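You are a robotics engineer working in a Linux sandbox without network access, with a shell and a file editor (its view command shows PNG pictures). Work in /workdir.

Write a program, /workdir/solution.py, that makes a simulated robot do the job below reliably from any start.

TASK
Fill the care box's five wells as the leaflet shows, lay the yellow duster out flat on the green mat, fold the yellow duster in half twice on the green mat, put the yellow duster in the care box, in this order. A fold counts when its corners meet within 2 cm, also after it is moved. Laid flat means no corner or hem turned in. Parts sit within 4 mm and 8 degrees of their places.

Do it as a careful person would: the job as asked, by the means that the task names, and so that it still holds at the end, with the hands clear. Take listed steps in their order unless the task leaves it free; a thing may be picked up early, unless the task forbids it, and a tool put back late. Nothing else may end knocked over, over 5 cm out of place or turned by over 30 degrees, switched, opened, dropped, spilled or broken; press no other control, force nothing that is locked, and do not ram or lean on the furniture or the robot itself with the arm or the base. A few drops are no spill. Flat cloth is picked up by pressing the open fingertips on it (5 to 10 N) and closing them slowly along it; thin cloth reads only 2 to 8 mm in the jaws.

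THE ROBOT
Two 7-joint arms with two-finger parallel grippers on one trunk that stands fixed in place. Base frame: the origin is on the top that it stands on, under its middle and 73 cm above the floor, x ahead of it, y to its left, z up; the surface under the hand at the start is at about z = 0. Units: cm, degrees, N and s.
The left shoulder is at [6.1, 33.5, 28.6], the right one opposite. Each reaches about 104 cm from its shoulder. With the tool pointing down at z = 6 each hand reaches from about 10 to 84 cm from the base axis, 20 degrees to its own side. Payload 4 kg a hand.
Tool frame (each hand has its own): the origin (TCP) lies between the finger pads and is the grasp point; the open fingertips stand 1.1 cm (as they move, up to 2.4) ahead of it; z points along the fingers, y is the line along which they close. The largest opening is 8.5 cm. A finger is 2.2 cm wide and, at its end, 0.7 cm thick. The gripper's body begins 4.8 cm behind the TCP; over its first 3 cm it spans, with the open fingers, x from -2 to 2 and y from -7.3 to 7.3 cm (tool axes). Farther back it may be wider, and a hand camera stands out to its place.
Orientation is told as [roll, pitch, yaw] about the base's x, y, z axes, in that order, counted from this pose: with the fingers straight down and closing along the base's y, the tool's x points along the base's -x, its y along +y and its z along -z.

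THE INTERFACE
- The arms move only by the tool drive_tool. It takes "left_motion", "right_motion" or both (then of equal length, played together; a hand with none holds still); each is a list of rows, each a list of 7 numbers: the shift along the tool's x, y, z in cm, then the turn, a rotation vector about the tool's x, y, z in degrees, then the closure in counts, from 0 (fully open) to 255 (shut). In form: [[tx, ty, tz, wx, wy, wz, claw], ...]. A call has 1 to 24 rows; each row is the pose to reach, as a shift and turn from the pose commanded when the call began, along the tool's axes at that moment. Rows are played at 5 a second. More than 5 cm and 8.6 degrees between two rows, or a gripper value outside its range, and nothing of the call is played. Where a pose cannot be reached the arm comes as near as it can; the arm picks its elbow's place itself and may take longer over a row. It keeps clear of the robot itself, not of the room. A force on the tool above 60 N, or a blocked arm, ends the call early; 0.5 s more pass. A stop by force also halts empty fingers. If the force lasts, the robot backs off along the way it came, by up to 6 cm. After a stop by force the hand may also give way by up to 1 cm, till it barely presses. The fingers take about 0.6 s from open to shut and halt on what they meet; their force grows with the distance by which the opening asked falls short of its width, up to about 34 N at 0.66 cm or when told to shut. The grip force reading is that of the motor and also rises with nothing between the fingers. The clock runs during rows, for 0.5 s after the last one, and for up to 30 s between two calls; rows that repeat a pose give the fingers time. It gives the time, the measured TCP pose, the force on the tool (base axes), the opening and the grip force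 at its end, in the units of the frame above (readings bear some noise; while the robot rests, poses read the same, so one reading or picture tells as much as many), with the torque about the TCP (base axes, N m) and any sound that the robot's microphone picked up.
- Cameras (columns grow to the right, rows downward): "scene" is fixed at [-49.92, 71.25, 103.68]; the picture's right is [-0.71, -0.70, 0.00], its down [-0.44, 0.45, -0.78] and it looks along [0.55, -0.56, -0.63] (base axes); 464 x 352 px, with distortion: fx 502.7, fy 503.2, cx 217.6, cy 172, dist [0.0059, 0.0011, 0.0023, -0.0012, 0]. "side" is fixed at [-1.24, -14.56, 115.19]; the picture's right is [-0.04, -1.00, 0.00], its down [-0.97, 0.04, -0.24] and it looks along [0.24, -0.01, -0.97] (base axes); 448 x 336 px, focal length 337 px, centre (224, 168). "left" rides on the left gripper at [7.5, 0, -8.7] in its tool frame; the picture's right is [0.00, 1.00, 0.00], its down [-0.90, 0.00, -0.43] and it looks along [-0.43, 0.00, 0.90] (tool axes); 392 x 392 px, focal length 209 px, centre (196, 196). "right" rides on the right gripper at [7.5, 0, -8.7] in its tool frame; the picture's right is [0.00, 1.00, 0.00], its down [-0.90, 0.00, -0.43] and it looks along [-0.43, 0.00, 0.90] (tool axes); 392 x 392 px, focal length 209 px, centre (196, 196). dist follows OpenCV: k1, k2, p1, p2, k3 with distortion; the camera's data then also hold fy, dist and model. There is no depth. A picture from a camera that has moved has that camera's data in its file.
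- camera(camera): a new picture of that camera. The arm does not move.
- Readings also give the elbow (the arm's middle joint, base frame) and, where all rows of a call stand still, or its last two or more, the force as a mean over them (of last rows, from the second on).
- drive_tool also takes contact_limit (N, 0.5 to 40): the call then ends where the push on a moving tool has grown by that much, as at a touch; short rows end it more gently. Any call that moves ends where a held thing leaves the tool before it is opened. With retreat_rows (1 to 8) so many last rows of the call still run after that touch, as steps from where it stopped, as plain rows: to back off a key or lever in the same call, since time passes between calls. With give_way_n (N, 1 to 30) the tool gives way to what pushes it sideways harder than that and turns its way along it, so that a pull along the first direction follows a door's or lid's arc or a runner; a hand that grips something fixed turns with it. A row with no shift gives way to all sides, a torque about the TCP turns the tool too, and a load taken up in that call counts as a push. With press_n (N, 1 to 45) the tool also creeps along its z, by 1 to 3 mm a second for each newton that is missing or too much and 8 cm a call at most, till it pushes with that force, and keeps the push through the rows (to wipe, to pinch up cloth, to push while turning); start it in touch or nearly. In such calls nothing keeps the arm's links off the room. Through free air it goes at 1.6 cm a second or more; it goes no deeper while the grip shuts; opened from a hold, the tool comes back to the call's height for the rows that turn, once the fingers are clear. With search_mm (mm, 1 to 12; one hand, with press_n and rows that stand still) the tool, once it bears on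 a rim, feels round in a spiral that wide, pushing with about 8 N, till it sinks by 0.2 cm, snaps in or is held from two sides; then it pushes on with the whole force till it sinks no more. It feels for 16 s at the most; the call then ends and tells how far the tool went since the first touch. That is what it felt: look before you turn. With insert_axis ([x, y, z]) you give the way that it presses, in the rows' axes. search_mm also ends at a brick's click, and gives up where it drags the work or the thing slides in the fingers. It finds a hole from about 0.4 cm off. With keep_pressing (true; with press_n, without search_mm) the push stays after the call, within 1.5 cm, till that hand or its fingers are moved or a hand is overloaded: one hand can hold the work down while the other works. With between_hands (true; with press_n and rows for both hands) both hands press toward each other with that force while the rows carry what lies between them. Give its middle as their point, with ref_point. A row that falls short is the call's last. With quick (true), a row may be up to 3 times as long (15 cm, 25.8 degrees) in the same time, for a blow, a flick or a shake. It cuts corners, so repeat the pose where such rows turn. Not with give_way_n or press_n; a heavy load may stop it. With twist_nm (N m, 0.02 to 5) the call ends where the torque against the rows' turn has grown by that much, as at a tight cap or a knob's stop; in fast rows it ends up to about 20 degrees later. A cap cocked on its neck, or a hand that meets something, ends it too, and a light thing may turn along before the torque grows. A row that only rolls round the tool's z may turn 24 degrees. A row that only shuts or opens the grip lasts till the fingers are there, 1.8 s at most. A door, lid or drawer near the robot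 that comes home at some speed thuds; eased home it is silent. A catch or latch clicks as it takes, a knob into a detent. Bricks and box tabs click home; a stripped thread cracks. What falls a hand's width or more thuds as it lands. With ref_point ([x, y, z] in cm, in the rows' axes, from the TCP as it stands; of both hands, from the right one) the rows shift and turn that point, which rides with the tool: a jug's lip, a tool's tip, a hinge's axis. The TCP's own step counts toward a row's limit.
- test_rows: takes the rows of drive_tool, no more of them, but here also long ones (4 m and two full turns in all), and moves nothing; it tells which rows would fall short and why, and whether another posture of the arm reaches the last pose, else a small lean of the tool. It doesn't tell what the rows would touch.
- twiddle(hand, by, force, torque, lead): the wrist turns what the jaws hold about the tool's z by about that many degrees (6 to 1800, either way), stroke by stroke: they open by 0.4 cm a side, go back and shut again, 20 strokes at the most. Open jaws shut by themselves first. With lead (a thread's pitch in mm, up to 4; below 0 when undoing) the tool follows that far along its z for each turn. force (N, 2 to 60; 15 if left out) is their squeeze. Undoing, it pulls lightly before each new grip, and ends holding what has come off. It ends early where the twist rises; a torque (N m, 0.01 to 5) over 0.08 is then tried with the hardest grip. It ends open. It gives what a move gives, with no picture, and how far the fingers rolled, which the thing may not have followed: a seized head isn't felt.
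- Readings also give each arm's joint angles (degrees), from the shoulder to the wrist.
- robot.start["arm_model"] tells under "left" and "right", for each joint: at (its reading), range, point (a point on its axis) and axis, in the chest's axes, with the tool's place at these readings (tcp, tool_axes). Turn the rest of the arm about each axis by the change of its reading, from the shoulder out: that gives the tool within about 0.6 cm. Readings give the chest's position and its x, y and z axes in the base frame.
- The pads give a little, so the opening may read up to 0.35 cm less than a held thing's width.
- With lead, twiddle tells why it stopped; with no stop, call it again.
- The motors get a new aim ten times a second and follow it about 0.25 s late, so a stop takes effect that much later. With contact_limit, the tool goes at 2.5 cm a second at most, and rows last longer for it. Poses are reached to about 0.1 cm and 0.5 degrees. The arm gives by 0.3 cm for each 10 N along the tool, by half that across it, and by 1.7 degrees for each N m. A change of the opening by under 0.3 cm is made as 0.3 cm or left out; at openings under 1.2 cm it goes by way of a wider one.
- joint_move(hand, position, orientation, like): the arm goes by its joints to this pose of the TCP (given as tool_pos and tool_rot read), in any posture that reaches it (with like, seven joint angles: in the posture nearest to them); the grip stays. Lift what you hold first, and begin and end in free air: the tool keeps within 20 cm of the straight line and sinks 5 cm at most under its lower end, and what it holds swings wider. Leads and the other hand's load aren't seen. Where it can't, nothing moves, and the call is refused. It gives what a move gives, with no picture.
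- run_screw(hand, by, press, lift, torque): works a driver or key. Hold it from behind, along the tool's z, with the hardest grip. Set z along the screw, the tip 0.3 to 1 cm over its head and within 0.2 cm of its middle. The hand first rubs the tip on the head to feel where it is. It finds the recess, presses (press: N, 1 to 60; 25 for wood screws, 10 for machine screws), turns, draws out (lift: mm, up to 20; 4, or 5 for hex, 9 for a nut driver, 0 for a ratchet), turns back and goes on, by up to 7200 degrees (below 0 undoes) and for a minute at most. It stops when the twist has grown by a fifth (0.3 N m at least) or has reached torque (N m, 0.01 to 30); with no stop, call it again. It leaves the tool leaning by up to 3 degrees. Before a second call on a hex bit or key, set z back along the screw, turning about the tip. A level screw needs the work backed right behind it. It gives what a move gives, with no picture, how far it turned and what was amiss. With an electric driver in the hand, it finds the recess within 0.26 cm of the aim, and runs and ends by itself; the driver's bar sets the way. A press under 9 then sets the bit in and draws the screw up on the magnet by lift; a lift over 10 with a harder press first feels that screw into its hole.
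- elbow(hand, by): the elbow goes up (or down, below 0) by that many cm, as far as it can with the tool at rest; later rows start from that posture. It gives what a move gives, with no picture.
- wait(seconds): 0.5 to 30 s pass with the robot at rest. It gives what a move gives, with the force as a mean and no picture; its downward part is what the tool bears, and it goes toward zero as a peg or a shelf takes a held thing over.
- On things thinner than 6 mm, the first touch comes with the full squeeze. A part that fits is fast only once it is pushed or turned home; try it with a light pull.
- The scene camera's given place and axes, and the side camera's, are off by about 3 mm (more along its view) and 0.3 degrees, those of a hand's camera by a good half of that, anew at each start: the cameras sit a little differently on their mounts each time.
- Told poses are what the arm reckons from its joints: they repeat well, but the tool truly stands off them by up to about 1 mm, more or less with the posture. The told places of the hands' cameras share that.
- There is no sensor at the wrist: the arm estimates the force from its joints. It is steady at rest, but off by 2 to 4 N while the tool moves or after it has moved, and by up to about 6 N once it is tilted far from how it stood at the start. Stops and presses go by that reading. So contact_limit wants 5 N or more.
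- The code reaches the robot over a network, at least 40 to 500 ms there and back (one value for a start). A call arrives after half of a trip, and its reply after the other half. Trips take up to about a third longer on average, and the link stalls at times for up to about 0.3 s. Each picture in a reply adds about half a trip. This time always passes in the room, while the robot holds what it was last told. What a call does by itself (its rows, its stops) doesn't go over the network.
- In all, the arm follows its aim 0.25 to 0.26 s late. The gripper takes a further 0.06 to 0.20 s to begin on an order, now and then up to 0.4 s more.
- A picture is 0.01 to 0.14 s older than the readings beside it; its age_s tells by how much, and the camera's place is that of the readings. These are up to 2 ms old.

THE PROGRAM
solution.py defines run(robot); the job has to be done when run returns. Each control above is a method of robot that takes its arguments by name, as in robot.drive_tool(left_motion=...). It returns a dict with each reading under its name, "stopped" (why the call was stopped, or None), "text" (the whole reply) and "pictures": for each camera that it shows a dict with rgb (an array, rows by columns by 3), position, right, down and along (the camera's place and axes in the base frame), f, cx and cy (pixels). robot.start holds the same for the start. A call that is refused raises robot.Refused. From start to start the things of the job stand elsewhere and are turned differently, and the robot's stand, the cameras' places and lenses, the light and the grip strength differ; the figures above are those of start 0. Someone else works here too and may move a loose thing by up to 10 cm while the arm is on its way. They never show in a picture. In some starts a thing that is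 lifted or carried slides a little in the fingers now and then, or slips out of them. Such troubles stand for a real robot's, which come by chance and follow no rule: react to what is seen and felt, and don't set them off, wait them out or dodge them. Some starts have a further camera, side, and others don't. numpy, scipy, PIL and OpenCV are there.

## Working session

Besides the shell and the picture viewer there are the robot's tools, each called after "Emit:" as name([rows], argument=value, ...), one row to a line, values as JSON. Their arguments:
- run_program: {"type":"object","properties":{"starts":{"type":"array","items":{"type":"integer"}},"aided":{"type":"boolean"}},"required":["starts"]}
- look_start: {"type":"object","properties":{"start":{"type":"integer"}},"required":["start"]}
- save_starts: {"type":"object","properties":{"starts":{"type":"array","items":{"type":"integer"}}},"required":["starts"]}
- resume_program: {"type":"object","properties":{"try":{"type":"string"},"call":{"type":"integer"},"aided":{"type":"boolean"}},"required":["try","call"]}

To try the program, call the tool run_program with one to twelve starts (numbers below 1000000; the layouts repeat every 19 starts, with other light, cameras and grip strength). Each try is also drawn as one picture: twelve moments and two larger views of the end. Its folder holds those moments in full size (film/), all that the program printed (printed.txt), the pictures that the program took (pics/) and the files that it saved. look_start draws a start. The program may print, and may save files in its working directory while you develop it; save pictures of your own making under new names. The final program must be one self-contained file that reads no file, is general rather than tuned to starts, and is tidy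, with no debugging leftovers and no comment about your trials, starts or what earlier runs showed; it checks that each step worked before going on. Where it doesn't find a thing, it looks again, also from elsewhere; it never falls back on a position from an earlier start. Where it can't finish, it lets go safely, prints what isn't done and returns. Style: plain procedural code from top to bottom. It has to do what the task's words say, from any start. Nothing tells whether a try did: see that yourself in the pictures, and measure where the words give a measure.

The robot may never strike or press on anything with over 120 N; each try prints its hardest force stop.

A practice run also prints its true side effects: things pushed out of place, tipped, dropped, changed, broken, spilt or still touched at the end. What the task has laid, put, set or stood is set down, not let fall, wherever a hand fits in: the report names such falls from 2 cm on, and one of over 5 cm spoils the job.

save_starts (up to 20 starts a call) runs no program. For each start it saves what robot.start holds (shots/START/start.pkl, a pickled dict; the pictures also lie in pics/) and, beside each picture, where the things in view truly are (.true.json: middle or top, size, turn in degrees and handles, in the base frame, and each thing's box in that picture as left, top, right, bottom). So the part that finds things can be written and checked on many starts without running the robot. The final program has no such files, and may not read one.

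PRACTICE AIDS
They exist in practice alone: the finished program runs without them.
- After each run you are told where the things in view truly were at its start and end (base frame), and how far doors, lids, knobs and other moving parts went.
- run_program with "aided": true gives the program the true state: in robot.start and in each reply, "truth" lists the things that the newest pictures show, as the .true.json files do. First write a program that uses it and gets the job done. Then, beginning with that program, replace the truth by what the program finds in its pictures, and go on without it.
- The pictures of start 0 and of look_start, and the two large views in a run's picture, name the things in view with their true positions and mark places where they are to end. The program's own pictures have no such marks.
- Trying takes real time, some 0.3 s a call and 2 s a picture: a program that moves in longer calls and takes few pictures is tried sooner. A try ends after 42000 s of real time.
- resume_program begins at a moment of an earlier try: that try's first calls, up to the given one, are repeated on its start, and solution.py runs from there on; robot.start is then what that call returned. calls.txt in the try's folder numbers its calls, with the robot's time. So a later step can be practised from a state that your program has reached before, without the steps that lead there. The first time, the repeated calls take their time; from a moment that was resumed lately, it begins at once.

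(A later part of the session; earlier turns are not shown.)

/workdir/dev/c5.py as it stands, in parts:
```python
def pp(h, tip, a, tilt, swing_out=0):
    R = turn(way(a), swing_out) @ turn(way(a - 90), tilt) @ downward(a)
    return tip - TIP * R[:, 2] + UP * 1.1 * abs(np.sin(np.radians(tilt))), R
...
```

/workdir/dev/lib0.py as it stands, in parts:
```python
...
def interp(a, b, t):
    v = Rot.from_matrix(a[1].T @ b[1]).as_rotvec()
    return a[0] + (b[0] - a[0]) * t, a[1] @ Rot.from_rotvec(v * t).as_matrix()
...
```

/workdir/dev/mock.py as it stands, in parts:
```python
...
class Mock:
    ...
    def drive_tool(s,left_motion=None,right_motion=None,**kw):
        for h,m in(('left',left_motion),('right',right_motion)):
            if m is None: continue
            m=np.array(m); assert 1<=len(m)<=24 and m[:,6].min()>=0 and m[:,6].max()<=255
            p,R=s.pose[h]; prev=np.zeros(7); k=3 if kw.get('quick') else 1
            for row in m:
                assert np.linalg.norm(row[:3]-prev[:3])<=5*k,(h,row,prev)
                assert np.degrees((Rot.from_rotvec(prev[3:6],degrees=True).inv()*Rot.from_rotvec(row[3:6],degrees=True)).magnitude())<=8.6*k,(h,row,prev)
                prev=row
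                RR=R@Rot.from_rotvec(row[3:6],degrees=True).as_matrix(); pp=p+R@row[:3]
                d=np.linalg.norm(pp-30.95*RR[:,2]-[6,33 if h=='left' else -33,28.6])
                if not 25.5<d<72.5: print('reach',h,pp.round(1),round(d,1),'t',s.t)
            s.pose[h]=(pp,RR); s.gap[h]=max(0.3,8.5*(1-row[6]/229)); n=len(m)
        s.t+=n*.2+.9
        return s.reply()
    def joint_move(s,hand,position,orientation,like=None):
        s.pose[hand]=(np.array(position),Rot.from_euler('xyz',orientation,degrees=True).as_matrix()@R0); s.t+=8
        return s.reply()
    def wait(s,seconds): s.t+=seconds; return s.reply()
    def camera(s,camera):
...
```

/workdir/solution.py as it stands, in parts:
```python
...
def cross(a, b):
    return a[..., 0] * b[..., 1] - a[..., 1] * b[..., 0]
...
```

View /workdir/v/a.png

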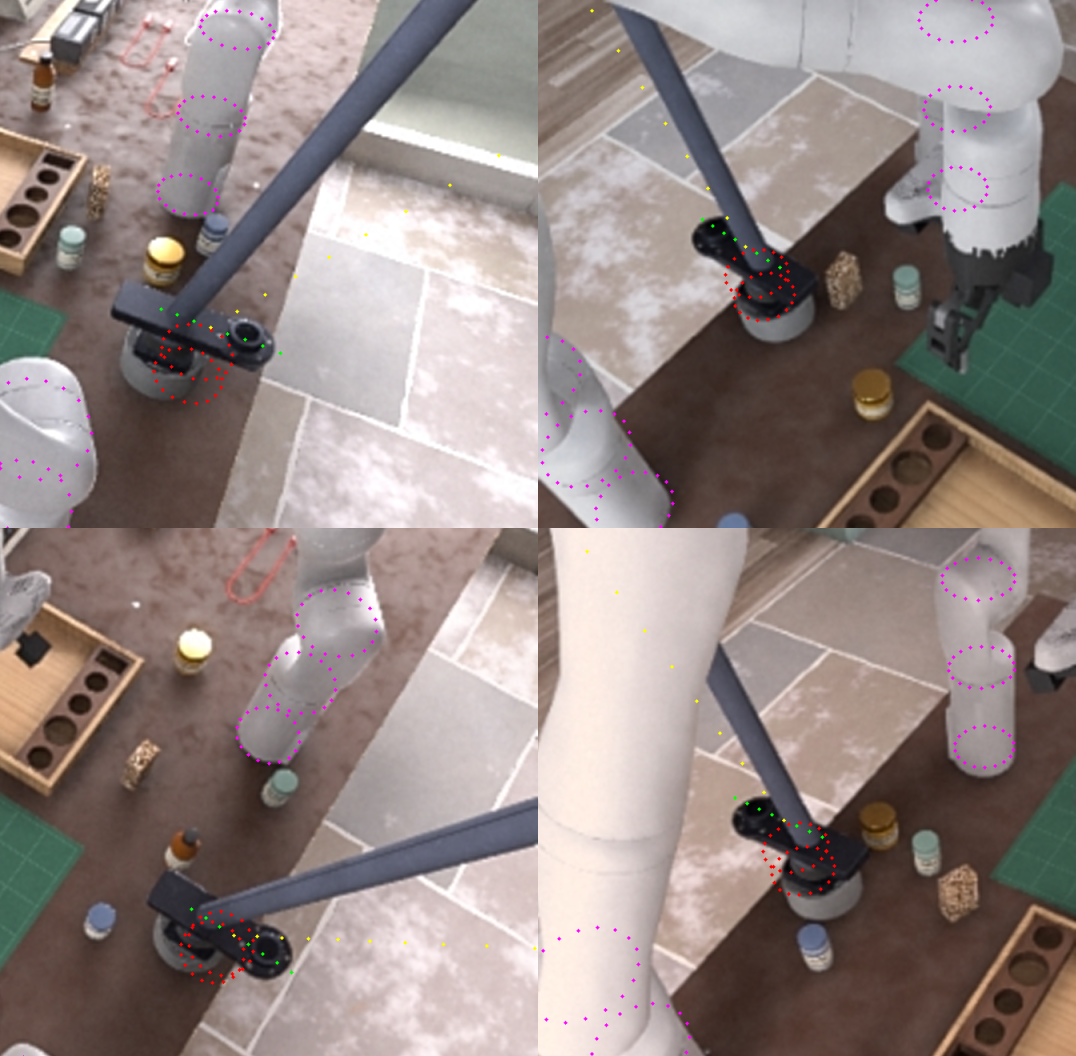

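```bash
cd /workdir; mkdir -p s; cat > s/motion.py <<'E'
"""Fills the care box's wells, spreads the duster, folds it twice and puts it in the box."""
import cv2
import numpy as np
from scipy import ndimage, optimize
from scipy.spatial.transform import Rotation as Rot

UP = np.array([0.0, 0.0, 1.0])
HANDS = ('left', 'right')
SHOULDER = {'left': np.array([6.0, 33.0, 28.6]), 'right': np.array([6.0, -33.0, 28.6])}
UPPER_ARM, FOREARM, WRIST = 42.1, 31.4, 30.95
TIP = 2.35                                  # fingertips ahead of the TCP, jaws half shut or less
EYE = np.array([7.5, 0.0, -8.7])            # hand camera in the tool frame
ZERO_POSE = np.diag([-1.0, 1.0, -1.0])
SHUT = 255

S = {}                                      # robot, newest readings, commanded poses, things found


class Failed(Exception):
    """A step could not be done."""


# ---------------------------------------------------------------- geometry

def unit(v):
    return np.asarray(v, float) / np.linalg.norm(v)


def wrap(angle):
    return (angle + 180) % 360 - 180


def heading(v):
    return float(np.degrees(np.arctan2(v[1], v[0])))


def way(angle):
    return np.array([np.cos(np.radians(angle)), np.sin(np.radians(angle)), 0.0])


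def at(p, z):
    return np.array([p[0], p[1], z], float)


def dist(a, b):
    return float(np.hypot(a[0] - b[0], a[1] - b[1]))


def turn(axis, angle):
    return Rot.from_rotvec(unit(axis) * angle, degrees=True).as_matrix()


def downward(yaw, tilt=0):
    """Tool axes with the camera on the side yaw, the fingers tilted toward that side about their closing line."""
    c, s = np.cos(np.radians(tilt)), np.sin(np.radians(tilt))
    return np.stack([c * way(yaw) + s * UP, way(yaw - 90), s * way(yaw) - c * UP], axis=1)


def lean_and_yaw(R):
    axis = np.cross(-UP, R[:, 2])
    size = np.linalg.norm(axis)
    lean = axis / size * np.arctan2(size, -R[2, 2]) if size > 1e-9 else axis
    return lean, heading(Rot.from_rotvec(-lean).apply(R[:, 0]))


def ring(centre, radius, z, count=16):
    a = np.linspace(0, 2 * np.pi, count, endpoint=False)
    return np.stack([centre[0] + radius * np.cos(a), centre[1] + radius * np.sin(a), np.full(count, float(z))], axis=1)


def frame(centre, yaw, length, width, z, step=1.0):
    """Points along the sides of a level rectangle, counterclockwise."""
    corners = [at(centre, z) + u * length / 2 * way(yaw) + v * width / 2 * way(yaw + 90)
               for u, v in ((1, 1), (-1, 1), (-1, -1), (1, -1), (1, 1))]
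    return np.vstack([np.linspace(a, b, int(np.ceil(dist(a, b) / step)), endpoint=False)
                      for a, b in zip(corners, corners[1:])])


# ---------------------------------------------------------------- the arms

def posture(hand, p, R):
    """Elbow-up joint angles for a pose, and the distance from shoulder to wrist."""
    w = p - WRIST * R[:, 2] - SHOULDER[hand]
    span = np.linalg.norm(w)
    a, b, d = UPPER_ARM, FOREARM, np.clip(span, 12, UPPER_ARM + FOREARM - 0.01)
    q1 = np.arctan2(w[1], w[0])
    q2 = np.arccos(w[2] / span) - np.arccos((a * a + d * d - b * b) / (2 * a * d))
    q4 = np.pi - np.arccos((a * a + b * b - d * d) / (2 * a * b))
    M = (turn(UP, np.degrees(q1)) @ turn([0, 1, 0], np.degrees(q2 + q4))).T @ R * [-1, -1, 1]
    q5, q6, q7 = np.arctan2(M[1, 2], M[0, 2]), np.arccos(np.clip(M[2, 2], -1, 1)), np.arctan2(M[2, 1], -M[2, 0])
    s = 1 if hand == 'left' else -1
    return np.degrees([-s * q1, q2, 0, q4, s * q5, q6, s * q7]), span


def slack(hand, p, R):
    """How far inside its comfortable range the arm is at a pose, in cm; below 0 when outside."""
    q, span = posture(hand, p, R)
    return min(span - 27.5, 70.5 - span, (105 - q[5]) / 3, (150 - abs(q[6])) / 8, (150 - abs(q[4])) / 8)


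def reading(hand, name):
    return S['last'][hand + '_' + name]


def measured(hand):
    R = Rot.from_euler('xyz', reading(hand, 'tool_rot'), degrees=True).as_matrix() @ ZERO_POSE
    return np.array(reading(hand, 'tool_pos'), float), R


def claw(gap):
    return float(np.interp(gap, [0, 4.17, 5.24, 8.52], [229, 126.5, 100, 0]))


def begin(robot):
    S.update(robot=robot, last=robot.start)
    if 'clock' not in robot.start: S['last'] = robot.wait(seconds=0.5)  #D
    S['aim'] = {hand: measured(hand) for hand in HANDS}
    S['claw'] = {hand: claw(reading(hand, 'finger_gap')) for hand in HANDS}


def rows_for(hand, path):
    p0, R0 = S['aim'][hand]
    return [[*map(float, R0.T @ (p - p0)), *map(float, Rot.from_matrix(R0.T @ R).as_rotvec(degrees=True)), float(c)]
            for p, R, c in path]


def play(paths, **options):
    """Plays rows, given for each hand as (position, axes, closure). Returns whether all were reached."""
    count = max(len(path) for path in paths.values())
    reached = True
    for k in range(0, count, 24):
        part = {hand: (path + path[-1:] * (count - len(path)))[k:k + 24] for hand, path in paths.items()}
        reply = S['last'] = S['robot'].drive_tool(**{h + '_motion': rows_for(h, part[h]) for h in part}, **options)
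        S['calls'] += 1  #D
        for hand, path in part.items():
            p, R, S['claw'][hand] = path[-1]
            here, axes = measured(hand)
            if 'press_n' in options and not reply['stopped']:
                p, R = here + 0.03 * options['press_n'] * axes[:, 2], axes
            elif reply['stopped'] or np.linalg.norm(here - p) > 0.7:
                log('SHORT', hand, p, here, np.round(reading(hand, 'joint angles')), reply['stopped'], said(reply))  #D
                p, R, reached = here, axes, False
            S['aim'][hand] = (p, R)
        if reply['stopped']:
            break
    return reached


def move(ways, step=4.5, hold=0, **options):
    """Moves the hands together through waypoints (position, axes[, closure])."""
    count = max(len(w) for w in ways.values())
    points = {hand: [(*S['aim'][hand], S['claw'][hand])] for hand in ways}
    for hand, w in ways.items():
        for goal in w + w[-1:] * (count - len(w)):
            points[hand].append((goal[0], goal[1], goal[2] if len(goal) > 2 else points[hand][-1][2]))
    spins = {h: [Rot.from_matrix(a[1].T @ b[1]).as_rotvec() for a, b in zip(P, P[1:])] for h, P in points.items()}
    costs = [max(max(np.linalg.norm(P[i + 1][0] - P[i][0]) / step, np.degrees(np.linalg.norm(spins[h][i])) / 8, 1e-3)
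                 for h, P in points.items()) for i in range(count)]
    ends = np.concatenate([[0], np.cumsum(costs)])
    paths = {hand: [] for hand in ways}
    for t in np.linspace(0, ends[-1], int(np.ceil(ends[-1])) + 1)[1:]:
        i = min(np.searchsorted(ends, t) - 1, count - 1)
        f = (t - ends[i]) / costs[i]
        for hand, P in points.items():
            R = P[i][1] @ Rot.from_rotvec(spins[hand][i] * f).as_matrix()
            paths[hand].append((P[i][0] + f * (P[i + 1][0] - P[i][0]), R, P[i + 1][2]))
    return play({hand: path + path[-1:] * hold for hand, path in paths.items()}, **options)


def stay(hands, closures, rises=None, **options):
    """Works the jaws on the spot, or straight above it."""
    rises = [0] * len(closures) if rises is None else rises
    return play({h: [(S['aim'][h][0] + z * UP, S['aim'][h][1], c) for c, z in zip(closures, rises)] for h in hands},
                **options)


def route(hand, start, goal, count=8):
    """Waypoints on which the wrist swings round the shoulder and the last joint keeps off its stop."""
    ends = []
    for p, R in (start, goal):
        w = p - WRIST * R[:, 2] - SHOULDER[hand]
        lean, yaw = lean_and_yaw(R)
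        ends.append([np.hypot(w[0], w[1]), heading(w), p[2], wrap(yaw - heading(w)), *turn(UP, -heading(w)) @ lean])
    poses = []
    for radius, bearing, z, yaw, *lean in np.linspace(*ends, count + 1)[1:]:
        R = turn(UP, bearing) @ Rot.from_rotvec(lean).as_matrix() @ downward(yaw)
        poses.append((at(SHOULDER[hand] + radius * way(bearing) + WRIST * R[:, 2], z), R))
    return poses


def raised(pose, z):
    return at(pose[0], max(pose[0][2], z)), pose[1]


def repose(hand, pose):
    """Goes to a pose by the joints, ending elbow-up. Returns whether the arm did."""
    p, R = pose
    angles = Rot.from_matrix(R @ ZERO_POSE).as_euler('xyz', degrees=True)
    try:
        S['last'] = S['robot'].joint_move(hand=hand, position=p.tolist(), orientation=angles.tolist(),
                                          like=posture(hand, p, R)[0].tolist())
    except S['robot'].Refused as e:
        log('REFUSED', hand, p, e)  #D
        return False
    S['calls'] += 1  #D
    S['aim'][hand] = measured(hand)
    return np.linalg.norm(S['aim'][hand][0] - p) < 1.5


def askew(hand):
    """How far the joints have wandered from the elbow-up posture, in degrees."""
    return np.abs(posture(hand, *measured(hand))[0] - reading(hand, 'joint angles')).max()


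def travel(goals, height=16, gap=8.52):
    """Takes empty hands to poses through free air, no lower than height on the way."""
    ways = {}
    for hand, goal in goals.items():
        start = raised(S['aim'][hand], height)
        ways[hand] = [start] + [(*w, claw(gap)) for w in route(hand, start, raised(goal, height))] + [goal]
    return move(ways)


def eye_pose(hand, eye, yaw, tilt=0):
    """The pose that puts a hand's camera at eye, or as near below it as the arm reaches."""
    for drop in range(0, 30, 2):
        for more in (0, 6, 12, 18, 24):
            R = downward(yaw, tilt + more)
            z = eye[2] - drop
            p = at(eye, z) - way(yaw) * z * np.tan(np.radians(more)) - R @ EYE
            if slack(hand, p, R) >= 0:
                return p, R
    return None


def picture(camera, tag=None):
    reply = S['robot'].camera(camera=camera)
    keep(reply, camera, tag)  #D
    return reply['pictures'][camera]


E
cat > s/debug.py <<'E'
import pickle, time
np.set_printoptions(precision=2, suppress=True, linewidth=200)
T0 = time.time(); S.update(calls=0, n=0, truth={})
def log(*a):
    with open('log.txt', 'a') as f:
        print('[%5.1f|%4.0f|%d]' % (S['last']['clock'], time.time() - T0, S['calls']), *a, file=f)
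def said(r):
    return [l for l in r['text'].split('\n') if not l.startswith(('left', 'right', 'chest', 'clock'))]
def keep(r, cam, tag):
    S['calls'] += 1; S['n'] += 1
    for t in r.get('truth') or []: S['truth'][t['name'] + (' top' if 'top' in t else '')] = t
    pickle.dump({'pic': r['pictures'][cam], 'truth': r.get('truth'), 'read': {k: v for k, v in S['last'].items() if k not in ('pictures', 'truth', 'text')}}, open('p%02d_%s.pkl' % (S['n'], tag or cam), 'wb'))
def show(h, tag=''):
    r = S['last']
    log(tag, h, r[h + '_tool_pos'], 'F', r[h + '_wrist_force'], 'gap', r[h + '_finger_gap'], 'gf', r[h + '_grip_force'], 'q', np.round(r[h + '_joint angles']).astype(int))
def shows(hands, tag=''):
    for h in hands: show(h, tag)
def true(name):
    for t in S['last'].get('truth') or []: S['truth'][t['name'] + (' top' if 'top' in t else '')] = t
    return S['truth'].get(name)
def du(tag=''):
    t = true('yellow duster')
    if t: log(tag, 'duster', t['own_corners'], t['top_z'], t['lies_open'])
E
cat > s/parts.py <<'E'
# ---------------------------------------------------------------- the parts and their wells

BOX_LENGTH, BOX_WIDTH, BOX_RIM, BOX_FLOOR = 28.0, 25.0, 3.6, 0.8
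WELL_TOP, WELL_ROW = 2.8, -10.15            # height of the wells' mouths; their row, from the box's middle
WELLS = ((9.2, 1.88), (3.95, 2.48), (-1.28, 1.78), (-5.85, 1.78))      # place along the row, radius
SLOT = (-10.05, 4.66, 2.56)                 # place along the row, length, width

# For each part: its widths, its height and the height of the TCP on it when gripped.
PARTS = {
    'jar': dict(size=(4.8, 4.8), height=4.8, grip=5.3),
    'bottle': dict(size=(3.6, 3.6), height=10.6, grip=6.8),
    'green pot': dict(size=(3.4, 3.4), height=5.6, grip=5.6),
    'blue pot': dict(size=(3.4, 3.4), height=5.6, grip=5.6),
    'cork': dict(size=(4.5, 2.4), height=7.0, grip=7.0),
}


def body_points(name, foot, yaw):
    """Points on the outside of a standing part."""
    part = PARTS[name]
    levels = foot[2] + np.linspace(0, part['height'], 6)
    if name == 'cork':
        return np.vstack([frame(foot, yaw, *part['size'], z, 0.8) for z in levels])
    return np.vstack([ring(foot, part['size'][0] / 2, z) for z in levels])


def obstacles(but):
    """Points on what a hand must keep off: the robot's feet and mast, the box and the other parts."""
    points = [ring([0, 0], 4.8, z) for z in (2, 5)] + [frame([-2.5, 0], 0, 17.5, 5, z) for z in (8, 11)]
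    points += [ring([-0.3 * z, 0], 2.5, 10 + z, 8) for z in range(0, 50, 3)]
    points += [ring(s, 6.0, z, 24) for s in SHOULDER.values() for z in range(2, 36, 2)]
    centre, yaw = S['box']
    points += [frame(centre, yaw, BOX_LENGTH - d, BOX_WIDTH - d, BOX_RIM, 0.5) for d in (0, 1.6)]
    points += [body_points(name, *place) for name, place in S['parts'].items() if name != but]
    return np.vstack(points)


def clearance(p, R, gap, points):
    """Least distance from the points to the fingers, the gripper, its camera and the wrist."""
    q = (points[np.linalg.norm(points - p + 12 * R[:, 2], axis=1) < 26] - p) @ R
    q[:, 1] = np.abs(q[:, 1])
    tip = np.interp(gap, [4, 8.5], [TIP, 1.1])
    boxes = np.array([[-1.1, gap / 2, tip - 3.8, 1.1, gap / 2 + 0.75, tip], [-1.4, gap / 2, -4.8, 1.4, gap / 2 + 2.6, tip - 3.4],
                      [-2, 0, -9, 2, 7.3, -4.8], [-4.2, 0, -WRIST, 4.2, 4.6, -7.8], [0, 0, -14, 10.5, 3, -7.2]])
    outside = np.maximum(boxes[:, None, :3] - q, q - boxes[:, None, 3:])
    apart = np.linalg.norm(np.maximum(outside, 0), axis=2) + np.minimum(outside.max(axis=2), 0)
    return float(np.min(apart - [[0], [0.2], [0.5], [1], [1]], initial=5))


def hand_cost(hand, p, R, gap, points, need):
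    """What speaks against going straight down to a pose, or None if the hand cannot."""
    reach = min(slack(hand, p + z * UP, R) for z in (0, 12))
    if reach < 0:
        return None
    room = min(clearance(p + z * UP, R, gap, points) for z in (0, 3, 9))
    if room < need:
        return None
    return 4 * max(0, 3 - reach) + 15 * max(0, need + 1 - room) + 0.04 * abs(posture(hand, p, R)[0][6])


def ways_to_hold(hand, name, foot, part_yaw, tilt, play_room, points, need):
    """Poses (cost, position, yaw, side) of a hand on a part, cheapest first; side tells which width it spans."""
    part = PARTS[name]
    p = foot + UP * (part['grip'] + 1.1 * abs(np.sin(np.radians(tilt))) - TIP * (1 - np.cos(np.radians(tilt))))
    found = []
    for k in range(4 if name == 'cork' else 24):
        yaw, side = (part_yaw + 90 * k, 1 - k % 2) if name == 'cork' else (15 * k, 0)
        cost = hand_cost(hand, p, downward(yaw, tilt), min(8.5, part['size'][side] + play_room), points, need)
        if cost is not None:
            found.append((cost, p, yaw, side))
    return sorted(found, key=lambda f: f[0])


def plan_transfer(name, goal, goal_yaw, refused=()):
    """The best way for one hand to take a part and set it down at goal, or None."""
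    points = obstacles(name)
    best = None
    for tilt in (0, 10, -10, 20, -20, 30, -30, 40, -40):
        base = 0.5 * abs(tilt) + 0.3 * max(0, -tilt)
        for hand in HANDS:
            if (hand, tilt) in refused or best and base >= best['cost']:
                continue
            puts = ways_to_hold(hand, name, goal, goal_yaw, tilt, 0.9, points, 0.15)
            takes = ways_to_hold(hand, name, *S['parts'][name], tilt, 2.4, points, 0.5) if puts else []
            for take in takes[:4]:
                for put in [w for w in puts if w[3] == take[3]][:1]:
                    cost = base + take[0] + put[0] + 4 * (name == 'cork' and take[3] == 0)
                    if best is None or cost < best['cost']:
                        best = dict(cost=cost, hand=hand, tilt=tilt, width=PARTS[name]['size'][take[3]],
                                    take=(take[1], downward(take[2], tilt)), put=(put[1], downward(put[2], tilt)))
    return best


def well_place(index):
    centre, yaw = S['box']
    along = WELLS[index][0] if index < len(WELLS) else SLOT[0]
    return at(centre, BOX_FLOOR) + WELL_ROW * way(yaw) + along * way(yaw + 90)


E
cat > s/x1.py <<'E'
NAMES = {'jar': 'beeswax jar', 'bottle': 'oak oil bottle', 'green pot': 'green touch-up pot', 'blue pot': 'blue touch-up pot', 'cork': 'cork block'}
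def true_part(name):
    t = true(NAMES[name])
    return at(t['centre'], t['foot_top_z'][0]), t['yaw'] + 90
def rest(hand):
    s = 1 if hand == 'left' else -1
    return np.array([36, s * 48, 30.0]), downward(s * 20)
def testrows(hand, poses):
    try:
        r = S['robot'].test_rows(**{hand + '_motion': rows_for(hand, [(*p, 0) for p in poses])}); S['calls'] += 1
        log('TEST', [k for k in r if not k.startswith(('left', 'right'))], r['text'][:600])
    except S['robot'].Refused as e: log('TEST refused', e)
def carry_height(hand, name, take, put):
    points = obstacles(name); foot, yaw = S['parts'][name]
    own = (body_points(name, foot, yaw)[:16] - take[0]) @ take[1]
    for rise in np.arange(4.5, 16, 1.5):
        z = take[0][2] + rise
        path = route(hand, raised(take, z), raised(put, z), 24)
        ok = all(clearance(p, R, 4, points) > 1 for p, R in path[:-1])
        for p, R in path:
            low = own @ R.T + p; mid = low.mean(0)
            near = points[(np.hypot(*(points - mid)[:, :2].T) < 4.2) & (points[:, 2] < 12)]
            ok = ok and not (near[:, 2] > low[:, 2].min() - 1).any()
        if ok: break
    return z
def fill(name, index):
    goal = well_place(index)
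    plan = plan_transfer(name, goal, S['box'][1])
    if plan is None: log('NO PLAN', name); return
    hand = plan['hand']; other = HANDS[hand == 'left']
    log('PLAN', name, hand, 'cost %.1f tilt %d width %.1f' % (plan['cost'], plan['tilt'], plan['width']), plan['take'][0], round(lean_and_yaw(plan['take'][1])[1]), plan['put'][0], round(lean_and_yaw(plan['put'][1])[1]))
    if np.linalg.norm(S['aim'][other][0] - rest(other)[0]) > 3: travel({other: rest(other)})
    if askew(hand) > 60: show(hand, 'ASKEW')
    top = PARTS[name]['height'] + 4.5
    testrows(hand, route(hand, raised(S['aim'][hand], 16), raised(plan['take'], 16)) + [plan['take']])
    for k in range(3):
        travel({hand: raised(plan['take'], top)}, 14)
        picture(hand, 'over_' + name[:3]); show(hand, 'over')
        was = S['parts'][name]
        S['parts'].update({n: true_part(n) for n in PARTS})
        if dist(was[0], S['parts'][name][0]) < 0.3: break
        log('MOVED', name, was, S['parts'][name])
        plan = plan_transfer(name, goal, S['box'][1], [(other, t) for t in range(-40, 50, 10)])
    gap = plan['width'] + 2.4
    move({hand: [(*S['aim'][hand], claw(gap)), plan['take']]}, step=2.5)
    stay([hand], [claw(plan['width'] + 0.8), SHUT, SHUT]); show(hand, 'gripped'); log(true(NAMES[name]))
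    z = carry_height(hand, name, plan['take'], plan['put'])
    above = plan['put'][0][2] + WELL_TOP - BOX_FLOOR + 0.5
    move({hand: [raised(plan['take'], z)] + route(hand, raised(plan['take'], z), raised(plan['put'], z)) + [raised(plan['put'], above)]}, step=3.5, hold=1)
    show(hand, 'above z %.1f' % z); picture(hand, 'held_' + name[:3]); log(true(NAMES[name]), goal)
    if reading(hand, 'finger_gap') < plan['width'] - 0.6: log('LOST'); picture('scene', 'lost'); return
    err = 0.12 * way(S['n'] * 77) * (index % 3)
    move({hand: [(S['aim'][hand][0] + err, plan['put'][1])]})
    stay([hand], [SHUT] * 4, press_n=10, search_mm=5, insert_axis=(S['aim'][hand][1].T @ -UP).tolist())
    show(hand, 'in err %s' % err); log(said(S['last']), 'want', plan['put'][0]); log(true(NAMES[name]))
    S['aim'][hand] = measured(hand)
    g = claw(plan['width'] + 0.9)
    stay([hand], [SHUT, g, g, g, g, g, g], [0, 0, 0, 1.5, 4, 7, 10])
    picture(hand, 'set_' + name[:3]); log('SET', true(NAMES[name]), goal)
    S['parts'][name] = true_part(name)
def run(robot):
    begin(robot)
    move({h: [(np.array([36, S['aim'][h][0][1], 40.0]), S['aim'][h][1])] for h in HANDS})
    for h in HANDS: picture(h, 'first')
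    S['box'] = (at(true('care box')['centre'], 0), 0.0)
    box = S['box'][0]
    R = downward(180, -15)
    move({'right': [(box + [2, -14, 28] - R @ EYE, R)]}); show('right', 'leaflet'); picture('right', 'leaflet')
    move({'right': [(np.array([36, box[1] - 14, 38]), downward(180))]})
    for h, y in (('right', -25), ('left', 15)):
        repose(h, eye_pose(h, np.array([31, y, 46]), 0)); picture(h, 'survey')
    picture('scene'); picture('side')
    S['parts'] = {n: true_part(n) for n in PARTS}
    for h in HANDS:
        other = HANDS[h == 'left']
        yaw = -70 if h == 'left' else 30
        pose = eye_pose(h, well_place(2) + 21 * UP + 4 * way(yaw), yaw)
        if pose:
            travel({h: pose, other: rest(other)}); picture(h, 'wells')
    for name, index in (('jar', 1), ('bottle', 0), ('green pot', 2), ('blue pot', 3), ('cork', 4)):
        fill(name, index)
    travel({'left': rest('left'), 'right': eye_pose('right', well_place(2) + [3, 0, 32], 0)}); picture('right', 'filled')
E
cat > mk.sh <<'E'
#!/bin/bash
cd /workdir; (cat s/motion.py s/debug.py; for f in "$@"; do cat s/$f.py; done) > solution.py
E
chmod +x mk.sh; ./mk.sh parts x1
python3 - <<'E'
import json,pickle,time
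exec(open('/workdir/solution.py').read())
for n in range(19):
    T={}
    for c in ('left','right','scene','side'):
        for t in json.load(open(f'/workdir/shots/{n}/pics/000_{c}.true.json'))['things']: T[t['name']+(' top' if 'top' in t else '')]=t
    S['truth']=T; S['last']={}
    S['box'] = (at(true('care box')['centre'], 0), 0.0); S['parts']={k:true_part(k) for k in PARTS}
    s='';t0=time.time()
    for name, index in (('jar', 1), ('bottle', 0), ('green pot', 2), ('blue pot', 3), ('cork', 4)):
        p=plan_transfer(name,well_place(index),0)
        s+=' | %s '%name[:3]+('%s t%d c%.0f y%.0f>%.0f'%(p['hand'][0],p['tilt'],p['cost'],lean_and_yaw(p['take'][1])[1],lean_and_yaw(p['put'][1])[1]) if p else 'NONE')
        S['parts'][name]=(well_place(index),0)
    print(n,s,'%.1fs'%(time.time()-t0))
E
```

```text
0  | jar l t-30 c33 y105>30 | bot l t0 c1 y-60>-75 | gre l t-10 c37 y15>45 | blu l t-20 c37 y15>60 | cor l t20 c21 y-74>-90 1.4s
1  | jar l t-10 c14 y30>-15 | bot l t-30 c37 y75>-120 | gre l t0 c10 y-90>-60 | blu l t10 c13 y-75>-120 | cor l t10 c21 y-139>-90 1.3s
2  | jar r t0 c1 y60>15 | bot l t0 c2 y-120>-75 | gre r t0 c10 y75>60 | blu l t0 c12 y-45>-60 | cor l t0 c8 y-5>-90 0.8s
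3  | jar r t-10 c13 y-30>15 | bot l t-20 c20 y30>-60 | gre r t0 c10 y75>60 | blu l t0 c9 y-75>-60 | cor l t0 c6 y-62>-90 1.0s
4  | jar l t0 c2 y-75>-15 | bot l t0 c1 y-90>-75 | gre l t0 c10 y-60>-60 | blu l t0 c9 y-75>-60 | cor r t0 c7 y109>90 0.6s
5  | jar l t0 c2 y-60>-15 | bot l t0 c2 y-45>-75 | gre l t0 c11 y-30>-60 | blu l t0 c9 y-90>-60 | cor l t0 c10 y36>-90 0.6s
6  | jar l t0 c2 y-90>-15 | bot l t0 c1 y-90>-75 | gre l t0 c17 y135>-60 | blu r t-10 c17 y-15>60 | cor NONE 0.7s
7  | jar l t20 c15 y-105>-30 | bot l t0 c1 y-75>-75 | gre l t0 c11 y-45>-60 | blu l t10 c13 y-75>-120 | cor l t30 c23 y-93>-90 0.7s
8  | jar l t0 c2 y-60>-15 | bot l t0 c1 y-90>-75 | gre r t0 c10 y0>60 | blu l t0 c12 y-150>-60 | cor NONE 0.6s
9  | jar l t0 c8 y-30>-15 | bot l t-30 c27 y120>-60 | gre r t0 c21 y-45>60 | blu l t-10 c17 y30>-60 | cor l t0 c12 y15>-90 1.3s
10  | jar r t0 c2 y90>15 | bot l t0 c1 y-75>-75 | gre r t0 c10 y90>60 | blu l t0 c9 y-90>-60 | cor l t0 c7 y-25>-90 0.6s
11  | jar l t0 c14 y-15>-15 | bot l t0 c1 y-75>-75 | gre l t0 c14 y30>-60 | blu r t-10 c14 y90>60 | cor l t0 c8 y1>-90 0.9s
12  | jar r t0 c2 y60>15 | bot l t0 c8 y45>-75 | gre r t0 c10 y90>60 | blu l t0 c10 y-75>-60 | cor l t0 c8 y-142>-90 0.7s
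13  | jar l t0 c4 y-135>-15 | bot r t0 c1 y-15>75 | gre l t0 c12 y-150>-75 | blu l t-20 c29 y150>60 | cor l t0 c12 y18>-90 0.8s
14  | jar l t0 c2 y-75>-15 | bot r t0 c3 y30>75 | gre l t0 c10 y-60>-60 | blu l t0 c9 y-60>-60 | cor l t0 c7 y-49>-90 0.6s
15  | jar r t0 c1 y60>15 | bot r t0 c4 y-15>75 | gre r t0 c10 y75>60 | blu l t0 c10 y-105>-60 | cor r t-30 c41 y9>90 0.7s
16  | jar l t0 c3 y-120>-15 | bot r t0 c2 y30>75 | gre r t0 c12 y45>60 | blu r t-10 c16 y-15>60 | cor l t0 c5 y-82>-90 0.6s
17  | jar l t10 c14 y-75>-15 | bot l t0 c1 y-90>-75 | gre l t-20 c31 y135>45 | blu r t-10 c14 y90>60 | cor l t10 c14 y-6>-90 0.9s
18  | jar l t0 c2 y-90>-15 | bot r t0 c7 y-15>75 | gre r t-10 c19 y60>45 | blu l t-30 c42 y75>60 | cor l t0 c11 y0>-90 1.0s
```

```bash
cd /workdir; python3 - <<'E'
import json,pickle,time
exec(open('/workdir/solution.py').read())
for n in (6,8,15):
    T={}
    for c in ('left','right','scene','side'):
        for t in json.load(open(f'/workdir/shots/{n}/pics/000_{c}.true.json'))['things']: T[t['name']+(' top' if 'top' in t else '')]=t
    S['truth']=T; S['last']={}
    S['box'] = (at(true('care box')['centre'], 0), 0.0); S['parts']={k:true_part(k) for k in PARTS}
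    for name, index in (('jar', 1), ('bottle', 0), ('green pot', 2), ('blue pot', 3)): S['parts'][name]=(well_place(index),0)
    pts=obstacles('cork')
    for tilt in range(-50,60,10):
        for h in HANDS:
            print(n,tilt,h,[(round(w[0]),w[2],w[3]) for w in ways_to_hold(h,'cork',*S['parts']['cork'],tilt,2.4,pts,.5)],'  PUT ',[(round(w[0]),w[2],w[3]) for w in ways_to_hold(h,'cork',well_place(4),0,tilt,.9,pts,.15)])
E
```

```text
6 -50 left []   PUT  []
6 -50 right [(25, 55.0, 1)]   PUT  [(0, 270, 0)]
6 -40 left []   PUT  []
6 -40 right [(12, 55.0, 1)]   PUT  [(1, 270, 0)]
6 -30 left []   PUT  [(13, 90, 0)]
6 -30 right [(12, 55.0, 1)]   PUT  [(2, 270, 0), (4, 90, 0)]
6 -20 left []   PUT  []
6 -20 right [(14, 55.0, 1)]   PUT  [(9, 270, 0), (11, 90, 0)]
6 -10 left []   PUT  []
6 -10 right []   PUT  []
6 0 left []   PUT  []
6 0 right []   PUT  []
6 10 left []   PUT  [(9, 270, 0)]
6 10 right []   PUT  []
6 20 left []   PUT  [(1, 270, 0)]
6 20 right []   PUT  [(16, 270, 0), (17, 90, 0)]
6 30 left []   PUT  [(2, 270, 0)]
6 30 right []   PUT  []
6 40 left []   PUT  [(4, 270, 0)]
6 40 right []   PUT  []
6 50 left []   PUT  [(15, 270, 0)]
6 50 right []   PUT  []
8 -50 left [(11, 35.0, 1)]   PUT  []
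8 -50 right [(4, 35.0, 1)]   PUT  [(7, 270, 0)]
8 -40 left []   PUT  []
8 -40 right [(1, 35.0, 1)]   PUT  []
8 -30 left []   PUT  [(5, 90, 0)]
8 -30 right [(1, 35.0, 1)]   PUT  [(1, 90, 0)]
8 -20 left []   PUT  [(15, 90, 0)]
8 -20 right [(1, 35.0, 1)]   PUT  [(1, 90, 0)]
8 -10 left [(10, 35.0, 1)]   PUT  [(12, 270, 0)]
8 -10 right [(1, 35.0, 1)]   PUT  [(2, 90, 0)]
8 0 left [(9, 35.0, 1)]   PUT  [(1, 270, 0)]
8 0 right [(6, 35.0, 1)]   PUT  [(11, 90, 0), (13, 270, 0)]
8 10 left []   PUT  [(1, 270, 0)]
8 10 right []   PUT  [(11, 270, 0)]
8 20 left []   PUT  [(2, 270, 0)]
8 20 right []   PUT  []
8 30 left []   PUT  [(3, 270, 0)]
8 30 right []   PUT  []
8 40 left []   PUT  [(9, 270, 0)]
8 40 right []   PUT  []
8 50 left []   PUT  []
8 50 right []   PUT  []
15 -50 left [(9, 369.0, 0)]   PUT  []
15 -50 right [(10, 369.0, 0)]   PUT  [(7, 270, 0)]
15 -40 left [(13, 369.0, 0)]   PUT  []
15 -40 right [(11, 369.0, 0)]   PUT  []
15 -30 left [(21, 369.0, 0)]   PUT  [(5, 90, 0)]
15 -30 right [(13, 369.0, 0)]   PUT  [(1, 90, 0)]
15 -20 left []   PUT  [(15, 90, 0)]
15 -20 right [(0, 99.0, 1)]   PUT  [(1, 90, 0)]
15 -10 left []   PUT  [(12, 270, 0)]
15 -10 right [(0, 99.0, 1)]   PUT  [(2, 90, 0)]
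15 0 left []   PUT  [(1, 270, 0)]
15 0 right [(3, 99.0, 1)]   PUT  [(11, 90, 0), (13, 270, 0)]
15 10 left []   PUT  [(1, 270, 0)]
15 10 right []   PUT  [(11, 270, 0)]
15 20 left []   PUT  [(2, 270, 0)]
15 20 right []   PUT  []
15 30 left []   PUT  [(3, 270, 0)]
15 30 right [(25, 189.0, 0)]   PUT  []
15 40 left []   PUT  [(9, 270, 0)]
15 40 right [(27, 189.0, 0)]   PUT  []
15 50 left []   PUT  []
15 50 right []   PUT  []
```

```bash
cd /workdir; python3 - <<'E'
s=open('s/parts.py').read()
s=s.replace('''def well_place(index):''','''def plan_step(name, goal, refused=()):
    """Straight into the well where one grip does for both ends, else to a free spot on the mat first."""
    yaw = S['box'][1]
    direct = plan_transfer(name, goal, yaw, refused)
    if direct and direct['cost'] < 28:
        return direct
    place, best = S['parts'][name], direct
    spot = at(S['mat'][0], MAT_TOP) - 6 * way(yaw) - 13 * way(yaw + 90)
    for spot_yaw in (0, 45, 90, 135) if name == 'cork' else (0,):
        first = plan_transfer(name, spot, spot_yaw, refused)
        S['parts'][name] = (spot, spot_yaw)
        second = first and plan_transfer(name, goal, yaw)
        S['parts'][name] = place
        if second and (best is None or first['cost'] + second['cost'] + 10 < best['cost']):
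            best = dict(first, cost=first['cost'] + second['cost'] + 10)
    return best


def well_place(index):''')
s=s.replace("best = dict(cost=cost, hand=hand, tilt=tilt,","best = dict(cost=cost, hand=hand, tilt=tilt, goal=goal,")
s=s.replace("BOX_LENGTH, BOX","MAT_TOP = 0.2\nBOX_LENGTH, BOX",1)
open('s/parts.py','w').write(s)
s=open('s/x1.py').read()
s=s.replace("plan = plan_transfer(name, goal, S['box'][1])\n","plan = plan_step(name, goal)\n")
s=s.replace("plan = plan_transfer(name, goal, S['box'][1], [(other, t) for t in range(-40, 50, 10)])","return fill(name, index)")
s=s.replace("    err = 0.12","""    if plan['goal'] is not goal:
        move({hand: [(plan['put'][0] + 0.5 * UP, plan['put'][1])]})
        move({hand: [(plan['put'][0] - 0.3 * UP, plan['put'][1])]}, step=0.2, contact_limit=5); show(hand, 'staged')
        g = claw(gap); stay([hand], [g] * 7, [0, 0, 0, 1.5, 4, 7, 10]); picture(hand, 'staged')
        S['parts'][name] = true_part(name)
        return fill(name, index)
    err = 0.12""")
s=s.replace("    box = S['box'][0]\n","    box = S['box'][0]; S['mat'] = (at(true('green mat top')['top'], 0), 0.0)\n")
open('s/x1.py','w').write(s)
s=open('dev/mock.py').read()
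s=s.replace("s.T=T\n","s.T=T; s.held=None\n")
s=s.replace("    def wait(","    def test_rows(s,**kw): return dict(text='')\n    def wait(")
s=s.replace("s.pose[h]=(pp,RR); s.gap[h]=max(0.3,8.5*(1-row[6]/229)); n=len(m)","""s.pose[h]=(pp,RR); s.gap[h]=max(0.3,8.5*(1-row[6]/229)); n=len(m)
            if row[6]>250 and s.held is None:
                for t in s.truth:
                    if 'foot_top_z' in t and np.linalg.norm(pp[:2]-t['centre'][:2])<1.5: s.held=t
            if row[6]<220: s.held=None
            if s.held: s.held['centre']=[*pp[:2],s.held['centre'][2]]; s.gap[h]=4.7""")
open('dev/mock.py','w').write(s)
E
./mk.sh parts x1; python3 dev/mock.py 6 0; grep PLAN /tmp/mock/log.txt
```

```text
6 done 131.7
0 done 125.79999999999997
[ 28.9|   1|14] PLAN jar left cost 32.7 tilt -30 width 4.8 [  5.4  -23.9    5.54] 105 [ 30.85 -24.55   6.34] 30
[ 56.1|   1|27] PLAN bottle left cost 1.0 tilt 0 width 3.6 [ 14.6 -15.5   6.8] -60 [ 30.85 -19.3    7.6 ] -60
[ 72.1|   2|38] PLAN green pot left cost 31.2 tilt -10 width 3.4 [ 17.6  -32.7    5.76] 15 [ 30.85 -29.78   6.56] 60
[ 87.5|   3|49] PLAN blue pot left cost 32.2 tilt -20 width 3.4 [ 14.8  -26.2    5.83] 15 [ 30.85 -34.35   6.63] 60
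[102.1|   3|60] PLAN cork left cost 21.2 tilt 20 width 4.5 [ 22.6  -16.7    7.23] -74 [ 30.85 -38.55   8.03] -90
```

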